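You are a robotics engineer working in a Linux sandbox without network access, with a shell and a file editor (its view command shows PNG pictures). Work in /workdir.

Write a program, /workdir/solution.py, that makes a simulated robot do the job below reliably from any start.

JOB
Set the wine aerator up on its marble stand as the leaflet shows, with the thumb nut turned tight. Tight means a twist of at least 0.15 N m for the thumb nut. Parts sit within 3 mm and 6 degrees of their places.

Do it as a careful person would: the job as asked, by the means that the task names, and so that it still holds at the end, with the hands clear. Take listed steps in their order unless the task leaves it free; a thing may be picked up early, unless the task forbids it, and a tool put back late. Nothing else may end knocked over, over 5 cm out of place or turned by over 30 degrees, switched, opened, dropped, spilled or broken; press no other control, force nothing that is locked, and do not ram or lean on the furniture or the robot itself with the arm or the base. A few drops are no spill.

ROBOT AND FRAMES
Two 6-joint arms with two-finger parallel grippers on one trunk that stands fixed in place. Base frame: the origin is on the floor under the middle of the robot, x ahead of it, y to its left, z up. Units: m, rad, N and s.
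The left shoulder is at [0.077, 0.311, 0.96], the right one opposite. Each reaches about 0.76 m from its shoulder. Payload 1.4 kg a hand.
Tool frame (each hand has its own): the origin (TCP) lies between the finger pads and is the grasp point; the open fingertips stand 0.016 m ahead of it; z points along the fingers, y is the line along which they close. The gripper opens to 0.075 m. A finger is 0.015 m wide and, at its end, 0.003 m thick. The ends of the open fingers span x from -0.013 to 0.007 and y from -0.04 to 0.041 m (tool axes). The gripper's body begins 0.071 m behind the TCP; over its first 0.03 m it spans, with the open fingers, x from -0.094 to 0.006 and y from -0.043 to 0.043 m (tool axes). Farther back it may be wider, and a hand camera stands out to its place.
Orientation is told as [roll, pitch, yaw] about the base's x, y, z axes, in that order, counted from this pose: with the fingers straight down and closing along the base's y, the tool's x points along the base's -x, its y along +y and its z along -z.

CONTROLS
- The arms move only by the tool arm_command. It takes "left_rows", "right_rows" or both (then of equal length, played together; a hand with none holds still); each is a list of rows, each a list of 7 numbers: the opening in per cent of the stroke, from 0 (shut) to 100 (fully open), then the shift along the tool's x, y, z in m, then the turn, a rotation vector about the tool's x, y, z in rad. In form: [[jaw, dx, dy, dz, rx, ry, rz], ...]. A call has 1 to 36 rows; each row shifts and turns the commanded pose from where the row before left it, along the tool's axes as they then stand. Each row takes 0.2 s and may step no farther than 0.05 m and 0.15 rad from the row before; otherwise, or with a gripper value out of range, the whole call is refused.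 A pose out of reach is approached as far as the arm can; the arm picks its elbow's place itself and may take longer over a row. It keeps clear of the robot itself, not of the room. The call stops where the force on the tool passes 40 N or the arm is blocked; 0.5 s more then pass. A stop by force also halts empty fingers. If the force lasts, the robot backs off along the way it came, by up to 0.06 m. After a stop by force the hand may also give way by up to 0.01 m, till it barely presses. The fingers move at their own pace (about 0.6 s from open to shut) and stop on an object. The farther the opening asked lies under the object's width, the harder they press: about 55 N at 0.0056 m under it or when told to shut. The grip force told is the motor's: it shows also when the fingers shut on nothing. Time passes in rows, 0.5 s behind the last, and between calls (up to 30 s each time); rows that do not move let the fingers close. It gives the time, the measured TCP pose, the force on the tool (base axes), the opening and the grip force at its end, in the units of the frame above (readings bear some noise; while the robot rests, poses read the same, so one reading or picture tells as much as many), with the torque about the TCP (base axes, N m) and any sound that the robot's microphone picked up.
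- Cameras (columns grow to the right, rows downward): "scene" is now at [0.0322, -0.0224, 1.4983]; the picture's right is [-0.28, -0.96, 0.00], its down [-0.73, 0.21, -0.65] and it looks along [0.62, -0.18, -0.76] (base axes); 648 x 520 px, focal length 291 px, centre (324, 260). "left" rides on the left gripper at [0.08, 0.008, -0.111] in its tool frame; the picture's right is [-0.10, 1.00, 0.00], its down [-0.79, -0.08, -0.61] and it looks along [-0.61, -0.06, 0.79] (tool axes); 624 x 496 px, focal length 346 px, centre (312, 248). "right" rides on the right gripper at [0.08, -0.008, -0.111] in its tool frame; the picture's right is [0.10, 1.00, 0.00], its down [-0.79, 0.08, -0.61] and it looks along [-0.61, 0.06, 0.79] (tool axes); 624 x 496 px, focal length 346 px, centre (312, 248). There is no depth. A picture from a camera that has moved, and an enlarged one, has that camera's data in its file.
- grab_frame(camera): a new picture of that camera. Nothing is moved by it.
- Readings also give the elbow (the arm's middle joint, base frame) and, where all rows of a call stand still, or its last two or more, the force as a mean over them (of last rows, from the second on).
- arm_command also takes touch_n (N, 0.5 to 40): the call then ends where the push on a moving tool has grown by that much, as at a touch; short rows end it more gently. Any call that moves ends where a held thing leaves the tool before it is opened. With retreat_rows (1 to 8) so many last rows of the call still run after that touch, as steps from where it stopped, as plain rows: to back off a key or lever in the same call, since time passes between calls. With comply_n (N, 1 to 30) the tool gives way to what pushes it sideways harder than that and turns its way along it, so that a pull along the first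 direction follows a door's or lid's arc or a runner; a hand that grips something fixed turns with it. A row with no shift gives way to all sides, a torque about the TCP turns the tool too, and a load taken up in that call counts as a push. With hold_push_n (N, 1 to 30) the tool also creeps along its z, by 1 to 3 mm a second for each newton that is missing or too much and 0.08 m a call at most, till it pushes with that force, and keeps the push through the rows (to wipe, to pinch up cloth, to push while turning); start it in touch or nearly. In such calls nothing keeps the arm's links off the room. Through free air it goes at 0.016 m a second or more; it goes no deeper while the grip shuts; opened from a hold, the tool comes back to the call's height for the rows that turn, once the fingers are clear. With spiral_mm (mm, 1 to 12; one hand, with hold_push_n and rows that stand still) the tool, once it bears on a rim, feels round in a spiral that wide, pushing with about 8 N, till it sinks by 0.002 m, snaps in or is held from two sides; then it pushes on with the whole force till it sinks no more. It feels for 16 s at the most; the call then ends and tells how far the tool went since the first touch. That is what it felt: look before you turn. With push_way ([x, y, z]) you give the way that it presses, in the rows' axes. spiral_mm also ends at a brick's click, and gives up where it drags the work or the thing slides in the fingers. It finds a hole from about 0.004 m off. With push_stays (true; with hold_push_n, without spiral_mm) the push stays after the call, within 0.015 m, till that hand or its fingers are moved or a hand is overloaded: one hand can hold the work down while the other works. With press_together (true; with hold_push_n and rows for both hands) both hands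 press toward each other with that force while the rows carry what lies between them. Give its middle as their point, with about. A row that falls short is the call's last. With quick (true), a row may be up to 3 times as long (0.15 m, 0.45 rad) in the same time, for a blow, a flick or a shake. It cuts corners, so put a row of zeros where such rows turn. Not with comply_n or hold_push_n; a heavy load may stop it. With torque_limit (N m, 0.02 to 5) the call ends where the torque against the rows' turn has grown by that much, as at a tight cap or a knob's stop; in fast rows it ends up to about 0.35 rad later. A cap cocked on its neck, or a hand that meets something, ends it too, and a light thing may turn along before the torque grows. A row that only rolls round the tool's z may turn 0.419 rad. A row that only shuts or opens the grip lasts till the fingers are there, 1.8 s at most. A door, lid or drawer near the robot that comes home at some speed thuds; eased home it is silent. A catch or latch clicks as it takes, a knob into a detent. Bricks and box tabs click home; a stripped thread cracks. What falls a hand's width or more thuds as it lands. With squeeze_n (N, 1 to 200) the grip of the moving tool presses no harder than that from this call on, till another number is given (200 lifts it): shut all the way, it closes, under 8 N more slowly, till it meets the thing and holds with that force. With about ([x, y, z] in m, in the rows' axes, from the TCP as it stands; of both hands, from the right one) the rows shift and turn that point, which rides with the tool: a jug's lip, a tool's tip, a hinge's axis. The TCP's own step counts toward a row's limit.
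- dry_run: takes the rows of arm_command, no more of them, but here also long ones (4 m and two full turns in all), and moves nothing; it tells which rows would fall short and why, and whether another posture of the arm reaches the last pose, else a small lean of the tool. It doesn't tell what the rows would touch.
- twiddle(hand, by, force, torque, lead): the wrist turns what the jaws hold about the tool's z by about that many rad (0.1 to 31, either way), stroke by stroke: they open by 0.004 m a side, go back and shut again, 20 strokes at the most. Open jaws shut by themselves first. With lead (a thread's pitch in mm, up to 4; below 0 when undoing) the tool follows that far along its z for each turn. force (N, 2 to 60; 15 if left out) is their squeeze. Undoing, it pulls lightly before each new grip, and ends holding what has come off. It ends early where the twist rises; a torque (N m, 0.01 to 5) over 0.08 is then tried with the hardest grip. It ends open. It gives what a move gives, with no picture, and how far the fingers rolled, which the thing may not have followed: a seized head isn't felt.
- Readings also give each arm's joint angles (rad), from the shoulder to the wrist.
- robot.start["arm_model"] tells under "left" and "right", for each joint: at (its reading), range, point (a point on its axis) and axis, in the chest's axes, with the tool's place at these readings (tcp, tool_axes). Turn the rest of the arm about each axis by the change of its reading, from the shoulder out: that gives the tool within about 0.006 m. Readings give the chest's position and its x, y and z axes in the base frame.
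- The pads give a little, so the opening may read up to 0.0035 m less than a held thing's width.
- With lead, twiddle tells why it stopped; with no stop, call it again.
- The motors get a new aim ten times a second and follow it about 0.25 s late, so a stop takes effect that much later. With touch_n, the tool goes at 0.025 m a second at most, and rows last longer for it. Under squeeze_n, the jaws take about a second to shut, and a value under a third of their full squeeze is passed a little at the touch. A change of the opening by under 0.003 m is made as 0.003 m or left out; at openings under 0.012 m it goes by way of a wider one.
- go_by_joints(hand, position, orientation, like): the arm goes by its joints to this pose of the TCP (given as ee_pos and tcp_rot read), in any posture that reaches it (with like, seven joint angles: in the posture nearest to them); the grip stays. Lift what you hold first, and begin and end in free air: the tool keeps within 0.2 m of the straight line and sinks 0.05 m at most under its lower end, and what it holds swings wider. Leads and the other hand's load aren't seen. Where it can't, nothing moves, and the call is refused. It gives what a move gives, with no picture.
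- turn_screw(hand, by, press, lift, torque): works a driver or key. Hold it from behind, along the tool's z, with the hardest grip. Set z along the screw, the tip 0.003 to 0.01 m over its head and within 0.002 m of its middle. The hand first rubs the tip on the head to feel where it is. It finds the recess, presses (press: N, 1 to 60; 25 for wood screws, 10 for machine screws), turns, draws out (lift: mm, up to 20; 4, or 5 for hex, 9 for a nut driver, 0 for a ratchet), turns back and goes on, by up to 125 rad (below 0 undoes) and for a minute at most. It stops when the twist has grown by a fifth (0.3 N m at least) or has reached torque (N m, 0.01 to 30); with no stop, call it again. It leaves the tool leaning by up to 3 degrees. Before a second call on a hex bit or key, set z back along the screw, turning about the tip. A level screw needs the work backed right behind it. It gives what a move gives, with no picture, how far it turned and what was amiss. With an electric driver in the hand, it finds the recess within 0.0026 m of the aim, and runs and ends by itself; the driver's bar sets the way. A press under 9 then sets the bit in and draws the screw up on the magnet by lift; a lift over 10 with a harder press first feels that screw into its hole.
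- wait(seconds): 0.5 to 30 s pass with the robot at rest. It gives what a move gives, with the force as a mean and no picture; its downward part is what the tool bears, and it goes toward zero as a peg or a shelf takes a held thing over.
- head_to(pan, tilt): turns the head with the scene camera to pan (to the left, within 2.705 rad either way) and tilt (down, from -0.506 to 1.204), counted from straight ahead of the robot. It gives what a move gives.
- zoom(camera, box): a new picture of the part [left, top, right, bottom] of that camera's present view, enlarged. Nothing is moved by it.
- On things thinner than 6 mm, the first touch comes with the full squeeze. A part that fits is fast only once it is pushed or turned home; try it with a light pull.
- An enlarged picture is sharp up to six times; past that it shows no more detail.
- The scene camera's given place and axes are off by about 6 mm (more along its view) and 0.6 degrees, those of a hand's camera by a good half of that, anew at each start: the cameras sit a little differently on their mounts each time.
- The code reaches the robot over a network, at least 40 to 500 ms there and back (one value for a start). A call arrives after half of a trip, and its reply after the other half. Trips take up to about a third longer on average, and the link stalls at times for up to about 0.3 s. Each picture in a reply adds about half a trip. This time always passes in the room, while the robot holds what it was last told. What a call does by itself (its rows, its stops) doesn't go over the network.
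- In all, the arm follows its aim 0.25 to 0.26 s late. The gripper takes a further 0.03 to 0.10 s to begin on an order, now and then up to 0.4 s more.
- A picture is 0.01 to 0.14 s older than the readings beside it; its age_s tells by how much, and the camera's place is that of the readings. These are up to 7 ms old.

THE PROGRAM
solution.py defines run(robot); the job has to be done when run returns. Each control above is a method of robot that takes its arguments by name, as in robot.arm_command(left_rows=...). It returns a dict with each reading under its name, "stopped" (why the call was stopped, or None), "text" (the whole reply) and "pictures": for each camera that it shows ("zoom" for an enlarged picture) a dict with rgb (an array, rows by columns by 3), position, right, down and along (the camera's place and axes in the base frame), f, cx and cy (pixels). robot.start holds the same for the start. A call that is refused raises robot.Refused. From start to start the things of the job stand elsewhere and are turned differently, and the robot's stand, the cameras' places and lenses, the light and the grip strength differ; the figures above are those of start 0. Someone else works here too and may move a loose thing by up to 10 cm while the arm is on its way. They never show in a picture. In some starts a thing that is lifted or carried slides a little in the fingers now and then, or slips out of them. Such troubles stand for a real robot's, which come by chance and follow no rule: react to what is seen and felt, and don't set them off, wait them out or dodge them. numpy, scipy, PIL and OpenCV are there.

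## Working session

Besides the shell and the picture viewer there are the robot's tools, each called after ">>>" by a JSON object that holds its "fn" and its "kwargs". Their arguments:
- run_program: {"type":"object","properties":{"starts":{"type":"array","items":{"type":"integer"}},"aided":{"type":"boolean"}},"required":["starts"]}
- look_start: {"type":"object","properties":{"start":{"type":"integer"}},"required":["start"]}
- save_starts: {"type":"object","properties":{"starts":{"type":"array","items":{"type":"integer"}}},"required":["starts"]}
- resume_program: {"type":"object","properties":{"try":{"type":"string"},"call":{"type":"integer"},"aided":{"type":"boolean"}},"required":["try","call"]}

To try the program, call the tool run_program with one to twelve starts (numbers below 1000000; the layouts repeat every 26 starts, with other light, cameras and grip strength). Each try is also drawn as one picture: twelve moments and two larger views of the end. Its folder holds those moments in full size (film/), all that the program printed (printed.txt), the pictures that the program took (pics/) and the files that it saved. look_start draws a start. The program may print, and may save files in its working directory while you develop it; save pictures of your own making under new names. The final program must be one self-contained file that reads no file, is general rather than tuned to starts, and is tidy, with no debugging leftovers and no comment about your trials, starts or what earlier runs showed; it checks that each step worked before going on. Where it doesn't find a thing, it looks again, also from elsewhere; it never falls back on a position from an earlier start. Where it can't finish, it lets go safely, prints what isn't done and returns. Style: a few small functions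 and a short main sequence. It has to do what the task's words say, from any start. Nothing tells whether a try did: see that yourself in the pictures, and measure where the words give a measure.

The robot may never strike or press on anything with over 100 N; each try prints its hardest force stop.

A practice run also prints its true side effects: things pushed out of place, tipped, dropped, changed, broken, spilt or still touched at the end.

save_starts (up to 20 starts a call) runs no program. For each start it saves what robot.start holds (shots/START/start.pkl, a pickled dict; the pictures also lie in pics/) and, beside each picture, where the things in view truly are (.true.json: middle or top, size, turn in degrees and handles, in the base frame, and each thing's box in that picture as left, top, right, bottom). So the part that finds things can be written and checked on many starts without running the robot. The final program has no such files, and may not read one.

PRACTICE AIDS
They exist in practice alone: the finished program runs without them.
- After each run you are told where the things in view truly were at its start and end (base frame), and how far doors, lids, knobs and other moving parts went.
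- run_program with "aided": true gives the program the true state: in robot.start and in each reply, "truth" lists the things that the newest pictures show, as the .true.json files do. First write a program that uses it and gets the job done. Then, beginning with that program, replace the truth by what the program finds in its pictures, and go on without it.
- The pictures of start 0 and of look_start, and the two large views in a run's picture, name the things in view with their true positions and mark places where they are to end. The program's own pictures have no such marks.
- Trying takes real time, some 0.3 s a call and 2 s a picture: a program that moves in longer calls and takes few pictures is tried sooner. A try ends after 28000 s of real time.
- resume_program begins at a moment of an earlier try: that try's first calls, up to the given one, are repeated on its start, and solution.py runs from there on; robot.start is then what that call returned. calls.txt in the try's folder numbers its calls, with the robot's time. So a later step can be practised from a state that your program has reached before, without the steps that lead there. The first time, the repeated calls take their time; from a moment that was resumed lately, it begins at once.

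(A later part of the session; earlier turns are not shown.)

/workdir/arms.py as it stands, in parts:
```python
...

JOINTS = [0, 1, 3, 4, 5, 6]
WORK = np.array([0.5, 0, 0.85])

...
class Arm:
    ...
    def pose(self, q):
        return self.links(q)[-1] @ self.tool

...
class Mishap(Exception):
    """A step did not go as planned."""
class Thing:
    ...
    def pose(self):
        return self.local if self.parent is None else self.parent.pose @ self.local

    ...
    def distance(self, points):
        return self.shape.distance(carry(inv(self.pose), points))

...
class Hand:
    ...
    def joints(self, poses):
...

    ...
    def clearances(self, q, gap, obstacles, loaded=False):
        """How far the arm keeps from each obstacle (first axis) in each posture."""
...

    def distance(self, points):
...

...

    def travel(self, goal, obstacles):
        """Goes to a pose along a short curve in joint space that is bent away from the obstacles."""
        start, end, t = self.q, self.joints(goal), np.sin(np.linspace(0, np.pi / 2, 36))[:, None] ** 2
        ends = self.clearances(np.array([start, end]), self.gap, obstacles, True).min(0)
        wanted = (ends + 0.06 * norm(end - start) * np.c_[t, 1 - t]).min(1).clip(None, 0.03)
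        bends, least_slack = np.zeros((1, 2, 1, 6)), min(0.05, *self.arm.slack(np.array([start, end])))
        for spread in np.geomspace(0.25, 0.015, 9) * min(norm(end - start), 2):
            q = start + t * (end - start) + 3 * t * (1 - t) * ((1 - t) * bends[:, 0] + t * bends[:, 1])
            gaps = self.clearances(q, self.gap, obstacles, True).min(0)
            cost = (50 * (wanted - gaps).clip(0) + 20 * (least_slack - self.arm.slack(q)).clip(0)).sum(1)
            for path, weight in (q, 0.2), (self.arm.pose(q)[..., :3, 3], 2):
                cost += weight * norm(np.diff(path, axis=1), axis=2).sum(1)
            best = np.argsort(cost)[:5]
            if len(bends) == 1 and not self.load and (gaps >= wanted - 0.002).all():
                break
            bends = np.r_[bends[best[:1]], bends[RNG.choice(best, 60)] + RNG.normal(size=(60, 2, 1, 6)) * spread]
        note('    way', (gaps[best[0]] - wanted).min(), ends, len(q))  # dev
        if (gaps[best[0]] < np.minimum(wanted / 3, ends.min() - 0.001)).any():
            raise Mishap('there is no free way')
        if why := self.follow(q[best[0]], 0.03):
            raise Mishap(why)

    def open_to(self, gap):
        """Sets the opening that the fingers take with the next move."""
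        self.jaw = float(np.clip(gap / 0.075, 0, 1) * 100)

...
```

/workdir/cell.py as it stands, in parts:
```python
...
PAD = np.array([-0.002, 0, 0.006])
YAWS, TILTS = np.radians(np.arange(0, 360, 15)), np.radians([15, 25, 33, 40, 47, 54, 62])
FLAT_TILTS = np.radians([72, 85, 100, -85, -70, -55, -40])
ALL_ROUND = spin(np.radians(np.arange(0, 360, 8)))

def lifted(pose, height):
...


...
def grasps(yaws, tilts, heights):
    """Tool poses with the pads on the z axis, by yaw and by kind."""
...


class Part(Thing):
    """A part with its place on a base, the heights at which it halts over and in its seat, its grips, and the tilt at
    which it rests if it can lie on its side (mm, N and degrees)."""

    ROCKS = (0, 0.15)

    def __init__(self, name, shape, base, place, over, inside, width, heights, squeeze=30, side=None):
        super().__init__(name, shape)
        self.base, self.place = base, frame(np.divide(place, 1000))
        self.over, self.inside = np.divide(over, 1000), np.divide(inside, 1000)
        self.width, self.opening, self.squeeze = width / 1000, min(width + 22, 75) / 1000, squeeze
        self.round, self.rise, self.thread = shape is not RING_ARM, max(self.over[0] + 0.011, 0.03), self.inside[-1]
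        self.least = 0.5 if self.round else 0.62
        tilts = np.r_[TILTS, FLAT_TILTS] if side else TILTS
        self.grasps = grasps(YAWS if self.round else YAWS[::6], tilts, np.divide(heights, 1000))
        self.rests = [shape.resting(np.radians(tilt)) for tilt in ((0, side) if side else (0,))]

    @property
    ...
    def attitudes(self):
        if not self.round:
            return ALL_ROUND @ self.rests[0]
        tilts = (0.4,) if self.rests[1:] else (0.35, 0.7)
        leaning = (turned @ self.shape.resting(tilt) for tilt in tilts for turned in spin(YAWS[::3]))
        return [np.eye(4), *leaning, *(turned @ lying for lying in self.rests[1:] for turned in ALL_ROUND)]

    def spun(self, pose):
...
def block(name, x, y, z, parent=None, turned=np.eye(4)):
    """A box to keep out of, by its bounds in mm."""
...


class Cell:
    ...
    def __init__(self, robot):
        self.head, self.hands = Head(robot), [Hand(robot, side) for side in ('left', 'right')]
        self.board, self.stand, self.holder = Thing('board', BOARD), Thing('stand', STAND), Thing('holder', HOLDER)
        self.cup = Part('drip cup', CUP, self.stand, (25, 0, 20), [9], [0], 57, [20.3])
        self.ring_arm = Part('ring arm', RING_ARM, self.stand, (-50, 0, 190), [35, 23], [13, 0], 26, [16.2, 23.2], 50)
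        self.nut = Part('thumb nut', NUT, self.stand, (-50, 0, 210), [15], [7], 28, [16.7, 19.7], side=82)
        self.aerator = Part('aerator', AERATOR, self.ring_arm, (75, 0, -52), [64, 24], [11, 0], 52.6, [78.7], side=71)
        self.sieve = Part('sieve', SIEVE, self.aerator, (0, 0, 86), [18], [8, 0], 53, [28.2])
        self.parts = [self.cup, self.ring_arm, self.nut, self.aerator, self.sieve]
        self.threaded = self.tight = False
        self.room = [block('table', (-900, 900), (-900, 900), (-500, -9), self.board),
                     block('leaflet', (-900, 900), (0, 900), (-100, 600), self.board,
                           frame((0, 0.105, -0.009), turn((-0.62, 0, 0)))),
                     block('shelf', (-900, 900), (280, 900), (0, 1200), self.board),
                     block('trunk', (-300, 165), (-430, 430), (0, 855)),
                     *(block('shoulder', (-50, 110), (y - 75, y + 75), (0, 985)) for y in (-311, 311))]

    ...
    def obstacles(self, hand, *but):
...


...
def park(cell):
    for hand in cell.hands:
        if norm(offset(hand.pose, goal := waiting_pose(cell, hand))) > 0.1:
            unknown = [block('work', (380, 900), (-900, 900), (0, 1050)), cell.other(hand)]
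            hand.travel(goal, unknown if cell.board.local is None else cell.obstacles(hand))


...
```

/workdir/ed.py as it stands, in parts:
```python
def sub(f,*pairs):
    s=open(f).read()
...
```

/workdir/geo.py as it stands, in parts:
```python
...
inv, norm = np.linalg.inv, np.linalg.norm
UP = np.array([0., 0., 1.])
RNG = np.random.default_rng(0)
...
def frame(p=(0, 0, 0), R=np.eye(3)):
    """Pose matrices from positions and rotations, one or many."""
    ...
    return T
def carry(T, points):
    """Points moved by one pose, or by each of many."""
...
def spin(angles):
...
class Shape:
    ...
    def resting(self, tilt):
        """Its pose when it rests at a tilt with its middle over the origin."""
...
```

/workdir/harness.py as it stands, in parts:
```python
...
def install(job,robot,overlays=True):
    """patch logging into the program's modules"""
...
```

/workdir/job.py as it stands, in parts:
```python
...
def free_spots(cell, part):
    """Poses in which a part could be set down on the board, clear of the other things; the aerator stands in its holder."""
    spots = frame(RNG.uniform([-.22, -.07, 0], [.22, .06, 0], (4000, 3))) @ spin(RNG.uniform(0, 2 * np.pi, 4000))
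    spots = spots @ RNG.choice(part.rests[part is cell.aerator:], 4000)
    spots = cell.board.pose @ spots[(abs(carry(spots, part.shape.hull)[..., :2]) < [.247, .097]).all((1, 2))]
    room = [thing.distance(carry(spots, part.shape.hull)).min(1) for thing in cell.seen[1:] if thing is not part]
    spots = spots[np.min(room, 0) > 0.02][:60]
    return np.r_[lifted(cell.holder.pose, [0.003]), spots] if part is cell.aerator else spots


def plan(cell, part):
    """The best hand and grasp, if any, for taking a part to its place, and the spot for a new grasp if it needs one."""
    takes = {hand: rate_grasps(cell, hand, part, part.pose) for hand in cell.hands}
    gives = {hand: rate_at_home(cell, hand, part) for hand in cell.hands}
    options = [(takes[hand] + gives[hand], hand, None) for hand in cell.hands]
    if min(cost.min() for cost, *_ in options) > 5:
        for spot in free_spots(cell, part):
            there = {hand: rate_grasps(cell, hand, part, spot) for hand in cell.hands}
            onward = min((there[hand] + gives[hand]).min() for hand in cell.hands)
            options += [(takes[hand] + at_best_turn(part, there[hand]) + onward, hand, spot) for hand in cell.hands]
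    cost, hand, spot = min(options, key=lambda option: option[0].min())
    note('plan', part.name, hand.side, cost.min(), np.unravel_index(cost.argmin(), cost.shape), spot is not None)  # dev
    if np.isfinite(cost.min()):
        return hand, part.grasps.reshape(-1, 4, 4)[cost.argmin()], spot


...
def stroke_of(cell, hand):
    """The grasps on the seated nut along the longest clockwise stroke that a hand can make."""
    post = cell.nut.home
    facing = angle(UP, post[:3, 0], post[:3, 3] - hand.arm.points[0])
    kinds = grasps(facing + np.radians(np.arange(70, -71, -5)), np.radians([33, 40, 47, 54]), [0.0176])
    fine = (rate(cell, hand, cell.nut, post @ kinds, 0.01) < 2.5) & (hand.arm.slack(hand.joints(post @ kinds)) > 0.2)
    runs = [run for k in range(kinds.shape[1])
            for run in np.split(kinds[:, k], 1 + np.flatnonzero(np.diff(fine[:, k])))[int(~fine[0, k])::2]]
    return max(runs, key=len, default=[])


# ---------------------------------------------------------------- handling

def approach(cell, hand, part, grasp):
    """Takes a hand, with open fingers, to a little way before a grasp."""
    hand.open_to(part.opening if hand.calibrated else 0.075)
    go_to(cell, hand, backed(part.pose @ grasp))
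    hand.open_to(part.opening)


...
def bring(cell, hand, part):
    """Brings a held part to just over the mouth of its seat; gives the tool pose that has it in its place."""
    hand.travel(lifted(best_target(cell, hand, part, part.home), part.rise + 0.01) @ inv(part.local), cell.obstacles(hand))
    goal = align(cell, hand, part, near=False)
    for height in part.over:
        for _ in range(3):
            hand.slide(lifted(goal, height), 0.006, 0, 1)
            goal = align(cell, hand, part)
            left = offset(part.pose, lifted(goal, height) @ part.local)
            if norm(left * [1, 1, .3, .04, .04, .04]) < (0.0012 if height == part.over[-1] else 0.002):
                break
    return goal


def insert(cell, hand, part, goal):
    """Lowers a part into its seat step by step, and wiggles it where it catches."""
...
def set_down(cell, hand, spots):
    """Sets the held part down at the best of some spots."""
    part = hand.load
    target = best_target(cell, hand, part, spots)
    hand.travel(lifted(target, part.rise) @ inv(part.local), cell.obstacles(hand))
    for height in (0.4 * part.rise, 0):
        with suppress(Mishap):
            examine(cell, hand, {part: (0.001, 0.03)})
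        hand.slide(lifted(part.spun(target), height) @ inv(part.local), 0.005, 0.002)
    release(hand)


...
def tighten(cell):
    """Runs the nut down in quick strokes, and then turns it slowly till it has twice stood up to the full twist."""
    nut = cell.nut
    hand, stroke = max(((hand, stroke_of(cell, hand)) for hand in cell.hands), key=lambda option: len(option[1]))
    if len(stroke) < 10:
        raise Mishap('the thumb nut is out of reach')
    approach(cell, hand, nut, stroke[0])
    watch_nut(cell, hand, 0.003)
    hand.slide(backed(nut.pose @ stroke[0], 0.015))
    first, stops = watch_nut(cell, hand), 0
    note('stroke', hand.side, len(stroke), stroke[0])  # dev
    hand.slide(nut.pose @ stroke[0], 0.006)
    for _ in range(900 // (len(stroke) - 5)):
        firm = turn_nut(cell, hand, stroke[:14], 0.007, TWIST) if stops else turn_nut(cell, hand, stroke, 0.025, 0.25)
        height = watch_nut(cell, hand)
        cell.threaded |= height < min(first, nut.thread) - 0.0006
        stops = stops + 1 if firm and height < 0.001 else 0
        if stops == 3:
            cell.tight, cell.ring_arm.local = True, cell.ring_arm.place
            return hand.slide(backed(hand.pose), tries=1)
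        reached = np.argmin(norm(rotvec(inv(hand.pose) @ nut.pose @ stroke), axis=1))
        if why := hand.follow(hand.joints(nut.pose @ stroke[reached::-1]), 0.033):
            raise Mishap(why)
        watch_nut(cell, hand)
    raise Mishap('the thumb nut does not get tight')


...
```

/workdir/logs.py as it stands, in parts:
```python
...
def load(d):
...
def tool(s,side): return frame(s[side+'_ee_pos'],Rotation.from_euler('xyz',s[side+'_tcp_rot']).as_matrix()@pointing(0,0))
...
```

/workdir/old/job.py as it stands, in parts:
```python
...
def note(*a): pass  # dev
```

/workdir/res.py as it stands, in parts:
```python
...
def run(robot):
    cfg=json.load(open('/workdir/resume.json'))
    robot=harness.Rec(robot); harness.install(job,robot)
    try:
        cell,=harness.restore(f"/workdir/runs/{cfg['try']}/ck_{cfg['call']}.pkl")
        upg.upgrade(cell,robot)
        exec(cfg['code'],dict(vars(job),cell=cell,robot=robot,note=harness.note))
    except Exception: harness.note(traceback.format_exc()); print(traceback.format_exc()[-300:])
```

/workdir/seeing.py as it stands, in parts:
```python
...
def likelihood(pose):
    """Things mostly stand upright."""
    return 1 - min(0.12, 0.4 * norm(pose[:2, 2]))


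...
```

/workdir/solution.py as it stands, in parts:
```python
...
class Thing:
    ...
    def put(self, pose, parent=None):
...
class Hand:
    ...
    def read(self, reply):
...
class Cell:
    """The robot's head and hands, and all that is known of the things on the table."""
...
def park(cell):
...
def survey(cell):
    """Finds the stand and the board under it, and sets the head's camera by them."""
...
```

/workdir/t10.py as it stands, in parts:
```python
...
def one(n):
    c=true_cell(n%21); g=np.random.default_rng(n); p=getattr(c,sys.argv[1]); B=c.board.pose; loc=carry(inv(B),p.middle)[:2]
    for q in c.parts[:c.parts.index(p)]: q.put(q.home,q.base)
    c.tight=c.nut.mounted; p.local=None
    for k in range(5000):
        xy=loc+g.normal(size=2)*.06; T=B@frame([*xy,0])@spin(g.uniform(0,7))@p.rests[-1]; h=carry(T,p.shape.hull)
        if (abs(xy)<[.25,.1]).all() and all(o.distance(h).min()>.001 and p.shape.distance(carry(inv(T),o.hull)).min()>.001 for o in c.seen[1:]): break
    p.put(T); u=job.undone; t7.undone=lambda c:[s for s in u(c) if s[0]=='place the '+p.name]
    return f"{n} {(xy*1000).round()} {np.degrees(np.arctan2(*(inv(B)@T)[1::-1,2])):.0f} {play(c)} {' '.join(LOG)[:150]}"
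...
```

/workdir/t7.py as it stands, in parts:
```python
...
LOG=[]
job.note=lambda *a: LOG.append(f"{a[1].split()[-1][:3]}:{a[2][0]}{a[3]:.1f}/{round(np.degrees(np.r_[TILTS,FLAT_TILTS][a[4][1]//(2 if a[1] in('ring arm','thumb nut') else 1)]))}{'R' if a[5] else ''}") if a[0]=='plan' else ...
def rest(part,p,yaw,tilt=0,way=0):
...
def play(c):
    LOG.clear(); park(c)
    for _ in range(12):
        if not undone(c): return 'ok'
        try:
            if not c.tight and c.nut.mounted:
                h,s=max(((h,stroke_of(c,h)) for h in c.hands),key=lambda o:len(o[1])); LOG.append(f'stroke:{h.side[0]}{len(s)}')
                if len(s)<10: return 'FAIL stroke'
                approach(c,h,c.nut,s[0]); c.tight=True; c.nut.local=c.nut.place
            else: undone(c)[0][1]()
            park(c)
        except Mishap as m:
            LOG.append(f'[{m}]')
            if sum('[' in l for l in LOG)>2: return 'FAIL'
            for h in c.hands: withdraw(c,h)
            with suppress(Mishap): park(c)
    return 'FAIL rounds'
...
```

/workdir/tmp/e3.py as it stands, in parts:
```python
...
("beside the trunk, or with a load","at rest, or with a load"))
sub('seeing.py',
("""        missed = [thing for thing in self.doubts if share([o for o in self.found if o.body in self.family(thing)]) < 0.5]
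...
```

```bash
cd /workdir && cat ed.py upg.py && python - <<'E'
from ed import sub
sub('arms.py',
('''    def travel(self, goal, obstacles):
        """Goes to a pose along a short curve in joint space that is bent away from the obstacles."""
        start, end, t = self.q, self.joints(goal), np.sin(np.linspace(0, np.pi / 2, 36))[:, None] ** 2
        ends = self.clearances(np.array([start, end]), self.gap, obstacles, True).min(0)
''','''    def travel(self, goal, obstacles, brink=None):
        """Goes to a pose along a short curve in joint space, bent away from obstacles and, with a load, from a brink."""
        start, end, t = self.q, self.joints(goal), np.sin(np.linspace(0, np.pi / 2, 36))[:, None] ** 2
        gap = max(self.gap, STROKE * self.jaw / 100)
        ends = self.clearances(np.array([start, end]), gap, obstacles, True).min(0)
'''),
('''            gaps = self.clearances(q, self.gap, obstacles, True).min(0)
''','''            gaps, tool = self.clearances(q, gap, obstacles, True).min(0), self.footing @ self.arm.pose(q)
'''),
('''            for path, weight in (q, 0.2), (self.arm.pose(q)[..., :3, 3], 2):
                cost += weight * norm(np.diff(path, axis=1), axis=2).sum(1)
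''','''            for path, weight in (q, 0.2), (tool[..., :3, 3], 2):
                cost += weight * norm(np.diff(path, axis=1), axis=2).sum(1)
            if self.load:
                cost += 0.03 * np.exp(-brink.distance(carry(tool @ self.load.local, self.load.shape.middle)) / 0.03).sum(1)
'''),
('np.clip(gap / 0.075, 0, 1)','np.clip(gap / STROKE, 0, 1)'),
('JOINTS = [0, 1, 3, 4, 5, 6]\n','JOINTS, STROKE = [0, 1, 3, 4, 5, 6], 0.075\n'))
sub('cell.py',
('''YAWS, TILTS = np.radians(np.arange(0, 360, 15)), np.radians([15, 25, 33, 40, 47, 54, 62])
FLAT_TILTS = np.radians([72, 85, 100, -85, -70, -55, -40])
''','''YAWS = np.radians(np.arange(0, 360, 15))
# The fingers' tilts from a part's axis, for taking it when it stands, lies on its side or is upside down.
STANDING, LYING, INVERTED = (15, 25, 33, 40, 47, 54, 62), (72, 85, 100, -85, -70, -55, -40), (133, 140, 147)
'''),
('''its grips, and the tilt at
    which it rests if it can lie on its side (mm, N and degrees)."""''','''its grips, and the tilts at
    which it may be found and set down (mm, N and degrees)."""'''),
('''width, heights, squeeze=30, side=None):''','''width, heights, squeeze=30,
                 tilts=STANDING, found=(0,), laid=(0,)):'''),
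('min(width + 22, 75) / 1000','min(width / 1000 + 0.022, STROKE)'),
('''        tilts = np.r_[TILTS, FLAT_TILTS] if side else TILTS
        self.grasps = grasps(YAWS if self.round else YAWS[::6], tilts, np.divide(heights, 1000))
        self.rests = [shape.resting(np.radians(tilt)) for tilt in ((0, side) if side else (0,))]
''','''        self.grasps = grasps(YAWS if self.round else YAWS[::6], np.radians(tilts), np.divide(heights, 1000))
        self.rests, self.lays = ([shape.resting(tilt) for tilt in np.radians(some)] for some in (found, laid))
'''),
('''        return [np.eye(4), *leaning, *(turned @ lying for lying in self.rests[1:] for turned in ALL_ROUND)]
''','''        return [*self.rests[::2], *leaning, *(turned @ lying for lying in self.rests[1:2] for turned in ALL_ROUND)]
'''),
('''[16.7, 19.7], side=82)''','''[16.7, 19.7],
                        tilts=STANDING + LYING, found=(0, 82))'''),
('''52.6, [78.7], side=71)''','''52.6, [78.7],
                            tilts=STANDING + LYING + INVERTED, found=(0, 71, 180), laid=(71, 92))'''),
('''        self.room = [''','''        self.brink = block('brink', (-900, 900), (-900, -140), (-500, 900), self.board)
        self.room = ['''),
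('''else cell.obstacles(hand))
''','''else cell.obstacles(hand), cell.brink)
'''))
sub('seeing.py',('0.4 * norm(pose[:2, 2])','0.4 * norm(pose[:3, 2] - UP)'))
sub('job.py',
('''    spots = frame(RNG.uniform([-.22, -.07, 0], [.22, .06, 0], (4000, 3))) @ spin(RNG.uniform(0, 2 * np.pi, 4000))
    spots = spots @ RNG.choice(part.rests[part is cell.aerator:], 4000)
    spots = cell.board.pose @ spots[(abs(carry(spots, part.shape.hull)[..., :2]) < [.247, .097]).all((1, 2))]
''','''    spots = frame(RNG.uniform([-.22, -.05, 0], [.22, .06, 0], (4000, 3))) @ spin(RNG.uniform(0, 2 * np.pi, 4000))
    spots = spots @ RNG.choice(part.lays, 4000)
    spots = cell.board.pose @ spots[(abs(carry(spots, part.shape.hull)[..., :2] - [0, .015]) < [.247, .082]).all((1, 2))]
'''),
('clear of the other things; the aerator stands in its holder.','clear of its front and of other things, or in its holder.'),
('''            onward = min((there[hand] + gives[hand]).min() for hand in cell.hands)
''','''            onward = min((there[hand] + gives[hand]).min() for hand in cell.hands) if part.pose[2, 2] > -0.5 else 0
'''),
('part.opening if hand.calibrated else 0.075','part.opening if hand.calibrated else STROKE'),
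('''part.rise + 0.01) @ inv(part.local), cell.obstacles(hand))
''','''part.rise + 0.01) @ inv(part.local),
                cell.obstacles(hand), cell.brink)
'''),
('''lifted(target, part.rise) @ inv(part.local), cell.obstacles(hand))''','''lifted(target, part.rise) @ inv(part.local), cell.obstacles(hand), cell.brink)'''),
('''    hand, stroke = max(((hand, stroke_of(cell, hand)) for hand in cell.hands), key=lambda option: len(option[1]))
    if len(stroke) < 10:
        raise Mishap('the thumb nut is out of reach')
''','''    hand, stroke = best_stroke(cell)
'''),
('''    return max(runs, key=len, default=[])
''','''    return max(runs, key=len, default=[])


def best_stroke(cell):
    """The hand and the stroke for turning the nut; the left arm follows a clockwise stroke more closely."""
    strokes = {hand: stroke for hand in cell.hands if len(stroke := stroke_of(cell, hand)) >= 10}
    if not strokes:
        raise Mishap('the thumb nut is out of reach')
    return max(strokes.items(), key=lambda option: len(option[1]) + 5 * (option[0].side == 'left'))
'''))
sub('t7.py',("round(np.degrees(np.r_[TILTS,FLAT_TILTS][a[4][1]//(2 if a[1] in('ring arm','thumb nut') else 1)]))","(STANDING+LYING+INVERTED)[a[4][1]//(2 if a[1] in('ring arm','thumb nut') else 1)]"),
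("max(((h,stroke_of(c,h)) for h in c.hands),key=lambda o:len(o[1]))","best_stroke(c)"))
sub('t10.py',("p.rests[-1]","p.rests[int(sys.argv[3])]"))
E
OPENBLAS_NUM_THREADS=1 timeout 550 python t10.py aerator 0:12 2
```

```text
def sub(f,*pairs):
    s=open(f).read()
    for a,b in pairs:
        assert s.count(a)==1,(f,a,s.count(a))
        s=s.replace(a,b)
    open(f,'w').write(s)
def cut(f,a,b,new):
    s=open(f).read(); i=s.index(a); j=s.index(b,i) if b else len(s)
    open(f,'w').write(s[:i]+new+s[j:])
def upgrade(cell,robot):
    """dev: copy the state of an old checkpoint into a fresh Cell"""
    import job
    for old,new in zip(cell.parts,fresh(cell,robot).parts):
        for k,v in vars(new).items():
            if k not in('parent','local','base'): setattr(old,k,v)
    for h in cell.hands: h.read(robot.start); h.aim=h.pose
    for b in fresh(cell,robot).room[3:]: cell.room=[r for r in cell.room if r.name!='trunk' or r.shape.blocks[0,2]>.3]+[b]*(len(cell.room)<6)
    return cell
def fresh(cell,robot):
    import job,pickle
    class R: start=pickle.load(open('/workdir/shots/0/start.pkl','rb'))
    return job.Cell(R)
0 [210. -59.] 16 ok aer:r0.6/140R aer:l1.3/54
1 [154.  54.] 58 ok aer:r1.2/140R aer:l1.2/54
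2 [-11. -92.] -33 ok aer:r0.7/140R aer:r1.5/100R aer:l1.0/54
3 [124.   6.] 174 FAIL aer:linf/15 aer:linf/15 aer:linf/15 aer:linf/15 [the aerator cannot be gripped where it lies] aer:linf/15 aer:linf/15 aer:linf/15 aer:linf/15 [the aer
4 [213. -81.] -169 ok aer:r0.7/140R aer:l1.9/-85R aer:r1.3/54
5 [-55. -78.] -162 ok aer:l0.7/140R aer:l1.6/100R aer:l0.9/54
6 [132.  32.] 148 FAIL aer:linf/15 aer:linf/15 aer:linf/15 aer:linf/15 [the aerator cannot be gripped where it lies] aer:linf/15 aer:linf/15 aer:linf/15 aer:linf/15 [the aer
7 [125. -99.] -154 ok aer:l1.0/140R aer:l2.3/100R aer:l1.1/62
8 [136.  22.] -34 FAIL aer:linf/15 aer:linf/15 aer:linf/15 aer:linf/15 [the aerator cannot be gripped where it lies] aer:linf/15 aer:linf/15 aer:linf/15 aer:linf/15 [the aer
9 [185.  53.] 11 ok aer:r2.4/147R aer:l1.8/72R aer:r0.4/47
10 [180.  32.] 55 ok aer:r1.6/140R aer:l0.9/54
11 [ -8. -91.] 20 ok aer:r0.9/140R aer:l1.4/-85R aer:l0.6/47
```

```bash
cd /workdir && python - <<'E'
from ed import sub
sub('cell.py',('(133, 140, 147)','(140, 147, -140, -130)'),('found=(0, 82))','found=(0, 82), laid=(0, 82))'))
E
OPENBLAS_NUM_THREADS=1 timeout 570 python t10.py aerator 0:20 2
```

```text
0 [210. -59.] 16 ok aer:r0.6/140R aer:l1.3/54
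1 [154.  54.] 58 ok aer:r1.2/140R aer:l1.2/54
2 [-11. -92.] -33 ok aer:r0.7/140R aer:r1.5/100R aer:l1.0/54
3 [124.   6.] 174 ok aer:r5.4/-140R aer:l1.9/100R aer:l1.2/62
4 [213. -81.] -169 ok aer:r0.8/140R aer:l2.0/100R aer:l1.4/62
5 [-55. -78.] -162 ok aer:l0.7/140R aer:l2.1/100R aer:l1.1/54
6 [132.  32.] 148 FAIL aer:linf/15 aer:linf/15 aer:linf/15 aer:linf/15 [the aerator cannot be gripped where it lies] aer:linf/15 aer:linf/15 aer:linf/15 aer:linf/15 [the aer
7 [125. -99.] -154 ok aer:l0.8/-130R aer:l2.0/100R aer:l1.3/62
8 [136.  22.] -34 ok aer:r4.1/-140R aer:l2.1/140R aer:r1.6/62
9 [185.  53.] 11 ok aer:r2.1/-130R aer:r2.0/140R aer:l1.0/54
10 [180.  32.] 55 ok aer:r1.2/140R aer:l1.5/62
11 [ -8. -91.] 20 ok aer:r0.7/140R aer:l2.2/62
12 [118.  74.] 167 ok aer:r2.6/-130R aer:l1.7/100R aer:l1.1/54
13 [ 29. -47.] -34 ok aer:l0.9/-130R aer:l2.0/-85R aer:l0.9/47
14 [-40. -66.] -140 ok aer:l0.9/140R aer:r2.5/-70R aer:l1.4/62
15 [194. -19.] 139 ok aer:l4.8/-140R aer:l1.6/100R aer:l0.8/47
16 [228.  22.] 9 ok aer:r0.7/140R aer:l1.8/62
17 [198.  30.] -136 ok aer:r1.5/140R aer:l1.0/54
18 [95. 67.] -169 FAIL aer:linf/15 aer:linf/15 aer:linf/15 aer:r3.6/147R aer:linf/15 aer:linf/15 aer:linf/15 aer:linf/15 [the aerator cannot be gripped where it lies] aer:li
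19 [172.  11.] 125 ok aer:l4.1/-140R aer:l1.3/100R aer:l0.6/47
```

>>> {"fn": "save_starts", "kwargs": {"starts": [104]}}

```text
shots/104: start.pkl, pics/000_scene.true.json, pics/000_right.true.json, pics/000_left.true.json
```

```bash
cd /workdir && cat > fresh.py <<'E'
"""dev: solution.py for resuming a run that has no checkpoint; resume.json {start, mounted}"""
import sys,json,pickle; sys.path.insert(0,'/workdir')
import job, harness, traceback
def run(robot):
    cfg=json.load(open('/workdir/resume.json')); now=robot.start
    robot=harness.Rec(robot); harness.install(job,robot)
    robot.start=pickle.load(open(f"/workdir/shots/{cfg['start']}/start.pkl",'rb'))
    init=job.Cell.__init__; survey=job.survey
    def new(s,r):
        init(s,r)
        for h in s.hands: h.read(now); h.aim=h.pose
        job.park(s); survey(s)
        for p in s.parts[:cfg['mounted']]: p.put(p.home,p.base)
        s.tight=s.threaded=cfg['mounted']>2
    job.Cell.__init__=new
    try: job.run(robot)
    except Exception: harness.note(traceback.format_exc()); print(traceback.format_exc()[-300:])
E
echo '{"start":104,"mounted":3}' > resume.json; cp fresh.py solution.py; sed -n 326,350p runs/043_start104/calls.txt | tr '\n' ';'
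```

```text
326 501.5 s zoom;327 501.6 s zoom;328 501.8 s zoom;329 501.9 s zoom;330 507.7 s arm_command;331 507.8 s zoom;332 508.4 s zoom;333 509.1 s zoom;334 516.5 s arm_command;335 517.3 s arm_command;336 518.7 s arm_command;337 520.1 s arm_command;338 521.9 s arm_command;339 522.0 s zoom;340 522.6 s zoom;341 523.1 s zoom;342 523.2 s zoom;343 523.4 s zoom;344 523.5 s zoom;345 527.2 s zoom;346 528.4 s zoom;347 529.0 s zoom;348 533.0 s arm_command;349 533.1 s zoom;350 533.8 s zoom;
```

>>> {"fn": "resume_program", "kwargs": {"try": "043_start104", "call": 338, "aided": true}}

```text
start 104: the program ran to its end; ended at 700 s after 113 calls; force stops 0; side effects: none; picture: runs/048_start104/film.png
truly, at the start (base frame, m): marble aerator stand middle [0.508, -0.005, 0.88], turned -90.0 degrees; drip cup middle [0.413, 0.125, 0.778], turned -90.0 degrees; ring arm middle [0.518, 0.17, 0.779], turned -90.0 degrees; wine aerator middle [0.417, -0.202, 0.819], turned 158.0 degrees; sediment sieve middle [0.519, -0.187, 0.781], turned 6.0 degrees; thumb nut middle [0.372, -0.006, 0.778], turned 147.0 degrees; black work board middle [0.468, 0.0, 0.796], turned -90.0 degrees; aerator leaflet middle [0.678, -0.01, 0.893], turned -90.0 degrees
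truly, at the end (base frame, m): marble aerator stand middle [0.511, -0.006, 0.88], turned -91.0 degrees; drip cup middle [0.511, -0.031, 0.798], turned -45.0 degrees; ring arm middle [0.511, -0.001, 0.969], turned -91.0 degrees; wine aerator middle [0.511, -0.032, 0.957], turned -62.0 degrees; sediment sieve middle [0.511, -0.032, 1.005], turned -22.0 degrees; thumb nut middle [0.512, 0.044, 0.988], turned 165.0 degrees
truly, parts that move: middle table drawer slides from 0 (shut) to 330 (open) mm: 0 at the start, 0 to 0 on the way, 0 at the end; right table drawer slides from 0 (shut) to 330 (open) mm: 0 at the start, 0 to 0 on the way, 0 at the end
```

```bash
cd /workdir && grep "plan\|found\|study\|MISHAP\|TRUE wine\|gripped" runs/048_start104/trace.txt | sed 's/  */ /g' | cut -c1-170
```

```text
[3 523s] found stand 0.7789 p[515.1 -10.2 770. ] yaw-91.3 tilt0.0
[5 523s] found board 0.9587 p[473.7 -3.9 770. ] yaw-90.5 tilt0.0
[11 523s] found aerator 0.8127 p[ 494.3 -190.6 870. ] yaw89.8 tilt179.6
[11 523s] found sieve 0.8635 p[ 563. -176.4 770. ] yaw-90.4 tilt0.0
[11 523s] plan aerator right 1.52 (0,14) True
[16 549s] study aerator 0.7895 p[ 494.6 -191. 870.3] yaw179.6 tilt179.7
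[17 549s] plan aerator right 1.511 (6,14) True
[20 559s] study aerator 0.7881 p[ 494.6 -191.1 870.4] yaw177.5 tilt179.8
[29 574s] gripped 0.0507
[30 576s] TRUE wine aerator [0.492, -0.187, 0.819] -> [0.492, -0.187, 0.89] yaw 38 tilt 180
[32 586s] TRUE wine aerator [0.492, -0.187, 0.89] -> [0.431, 0.155, 0.868] yaw 156 tilt 93
[34 589s] TRUE wine aerator [0.431, 0.155, 0.868] -> [0.43, 0.154, 0.82] yaw 152 tilt 89
[36 591s] TRUE wine aerator [0.43, 0.154, 0.82] -> [0.433, 0.156, 0.796] yaw 153 tilt 90
[37 592s] TRUE wine aerator [0.433, 0.156, 0.796] -> [0.434, 0.143, 0.79] yaw 141 tilt 71
[38 594s] TRUE wine aerator [0.434, 0.143, 0.79] -> [0.412, 0.152, 0.79] yaw 80 tilt 71
[47 600s] found aerator 0.7675 p[409.4 102.4 774.6] yaw66.1 tilt70.3
[47 600s] plan aerator left 0.9284 (0,5) False
[52 615s] study aerator 0.749 p[409.3 102.9 773.3] yaw74.7 tilt70.3
[60 629s] gripped 0.0513
[61 631s] TRUE wine aerator [0.412, 0.152, 0.79] -> [0.412, 0.152, 0.862] yaw 73 tilt 71
[63 639s] TRUE wine aerator [0.412, 0.152, 0.862] -> [0.509, -0.03, 1.043] yaw -62 tilt 1
[65 642s] TRUE wine aerator [0.509, -0.03, 1.043] -> [0.511, -0.031, 1.015] yaw -62 tilt 2
[67 643s] TRUE wine aerator [0.511, -0.031, 1.015] -> [0.51, -0.032, 1.021] yaw -62 tilt 0
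[69 646s] TRUE wine aerator [0.51, -0.032, 1.021] -> [0.511, -0.033, 0.981] yaw -62 tilt 0
[75 651s] TRUE wine aerator [0.511, -0.032, 0.983] -> [0.51, -0.031, 0.97] yaw -62 tilt 0
[77 653s] TRUE wine aerator [0.51, -0.031, 0.97] -> [0.511, -0.031, 0.957] yaw -62 tilt 0
[85 662s] plan sieve right 0.4936 (7,4) False
[95 676s] gripped 0.0513
```

```bash
cd /workdir && cp old/v43/solution.py solution.py; OPENBLAS_NUM_THREADS=1 timeout 570 python t7.py 0:21 | cut -c1-170
```

```text
0 ok cup:r1.1/33 arm:l0.5/47 nut:l0.7/47 stroke:l25 aer:r0.4/47 sie:r0.5/47 20s
1 ok cup:l1.3/25 arm:l0.5/40 nut:r1.8/47 stroke:l27 aer:r0.3/47 sie:r0.6/47 24s
2 ok cup:r1.2/25 arm:l0.9/33 nut:r0.7/33 stroke:l27 aer:r0.5/47 sie:r0.5/40 22s
3 ok cup:r1.2/40 arm:l1.7/33R arm:l0.8/47 nut:r0.7/47 stroke:l23 aer:r0.3/47 sie:r0.5/40 23s
4 ok cup:r1.1/40 arm:r0.4/47 nut:l0.7/47 stroke:l23 aer:r0.8/54 sie:r0.5/47 15s
5 ok cup:r1.2/33 arm:l0.5/47 nut:l1.5/47 stroke:l25 aer:r0.3/47 sie:r0.5/47 22s
6 ok cup:l1.4/15 arm:l0.7/25 nut:r0.8/47 stroke:l27 aer:l0.3/40 sie:r0.8/54 24s
7 ok cup:l1.2/40 arm:l0.6/47 nut:l0.8/47 stroke:l23 aer:r0.6/54 sie:r0.8/54 18s
8 ok cup:r1.3/25 arm:r0.5/33 nut:l0.7/47 stroke:l25 aer:r0.6/47 sie:r0.4/47 22s
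9 ok cup:l1.1/40 arm:l0.5/47 nut:l0.7/40 stroke:l25 aer:r0.3/47 sie:r0.7/47 18s
10 ok cup:l1.1/25 arm:l0.5/40 nut:l0.7/33 stroke:l27 aer:r0.3/47 sie:l0.5/40 24s
11 ok cup:r2.9/25 arm:l1.8/33R arm:r0.7/40 nut:r0.8/40 stroke:l27 aer:l0.4/40 sie:r0.5/47 31s
12 ok cup:r1.1/33 arm:l0.5/47 nut:l0.8/40 stroke:l25 aer:r0.3/47 sie:r0.5/47 19s
13 ok cup:r1.3/47 arm:l0.5/40 nut:l0.8/40 stroke:l25 aer:r0.3/47 sie:r0.7/47 20s
14 ok cup:r1.3/40 arm:l0.6/47 nut:l0.7/47 stroke:l23 aer:r1.1/62 sie:l1.1/62 18s
15 ok cup:r1.2/25 arm:l0.7/33 nut:l0.7/33 stroke:l27 aer:r0.5/40 sie:r0.5/47 20s
16 ok cup:r1.1/33 arm:l0.5/47 nut:l0.8/47 stroke:l25 aer:r0.4/47 sie:r0.6/47 22s
17 ok cup:l1.3/25 arm:l0.5/40 nut:l1.2/47 stroke:l27 aer:r0.3/47 sie:r0.6/47 23s
18 ok cup:l1.0/33 arm:l1.4/25R arm:l0.8/47 nut:l0.8/47 stroke:l23 aer:r0.3/47 sie:r0.4/47 20s
19 ok cup:r1.1/40 arm:l1.8/15R arm:r0.8/47 nut:l2.3/-85R nut:l0.9/47 stroke:l27 aer:l0.7/47 sie:l0.6/33 35s
20 ok cup:r2.0/15 arm:l0.6/25 nut:r0.7/47 stroke:l27 aer:l0.5/47 sie:r0.5/47 23s
```

```bash
cd /workdir && python build.py && python lint.py; mkdir -p old/v44 && cp geo.py parts.py arms.py seeing.py cell.py job.py doc.txt solution.py old/v44/ && cp stub.py solution.py
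```

```text
1435 lines
once: []
dev: ['def in_the_open(cell, part, view, found):', '        fits = {part: best_fit(part, [f for item in found[part].items() for f in in_the_open(cell, part, *item)], cell.seen)']
longest 131 lines 1435
```

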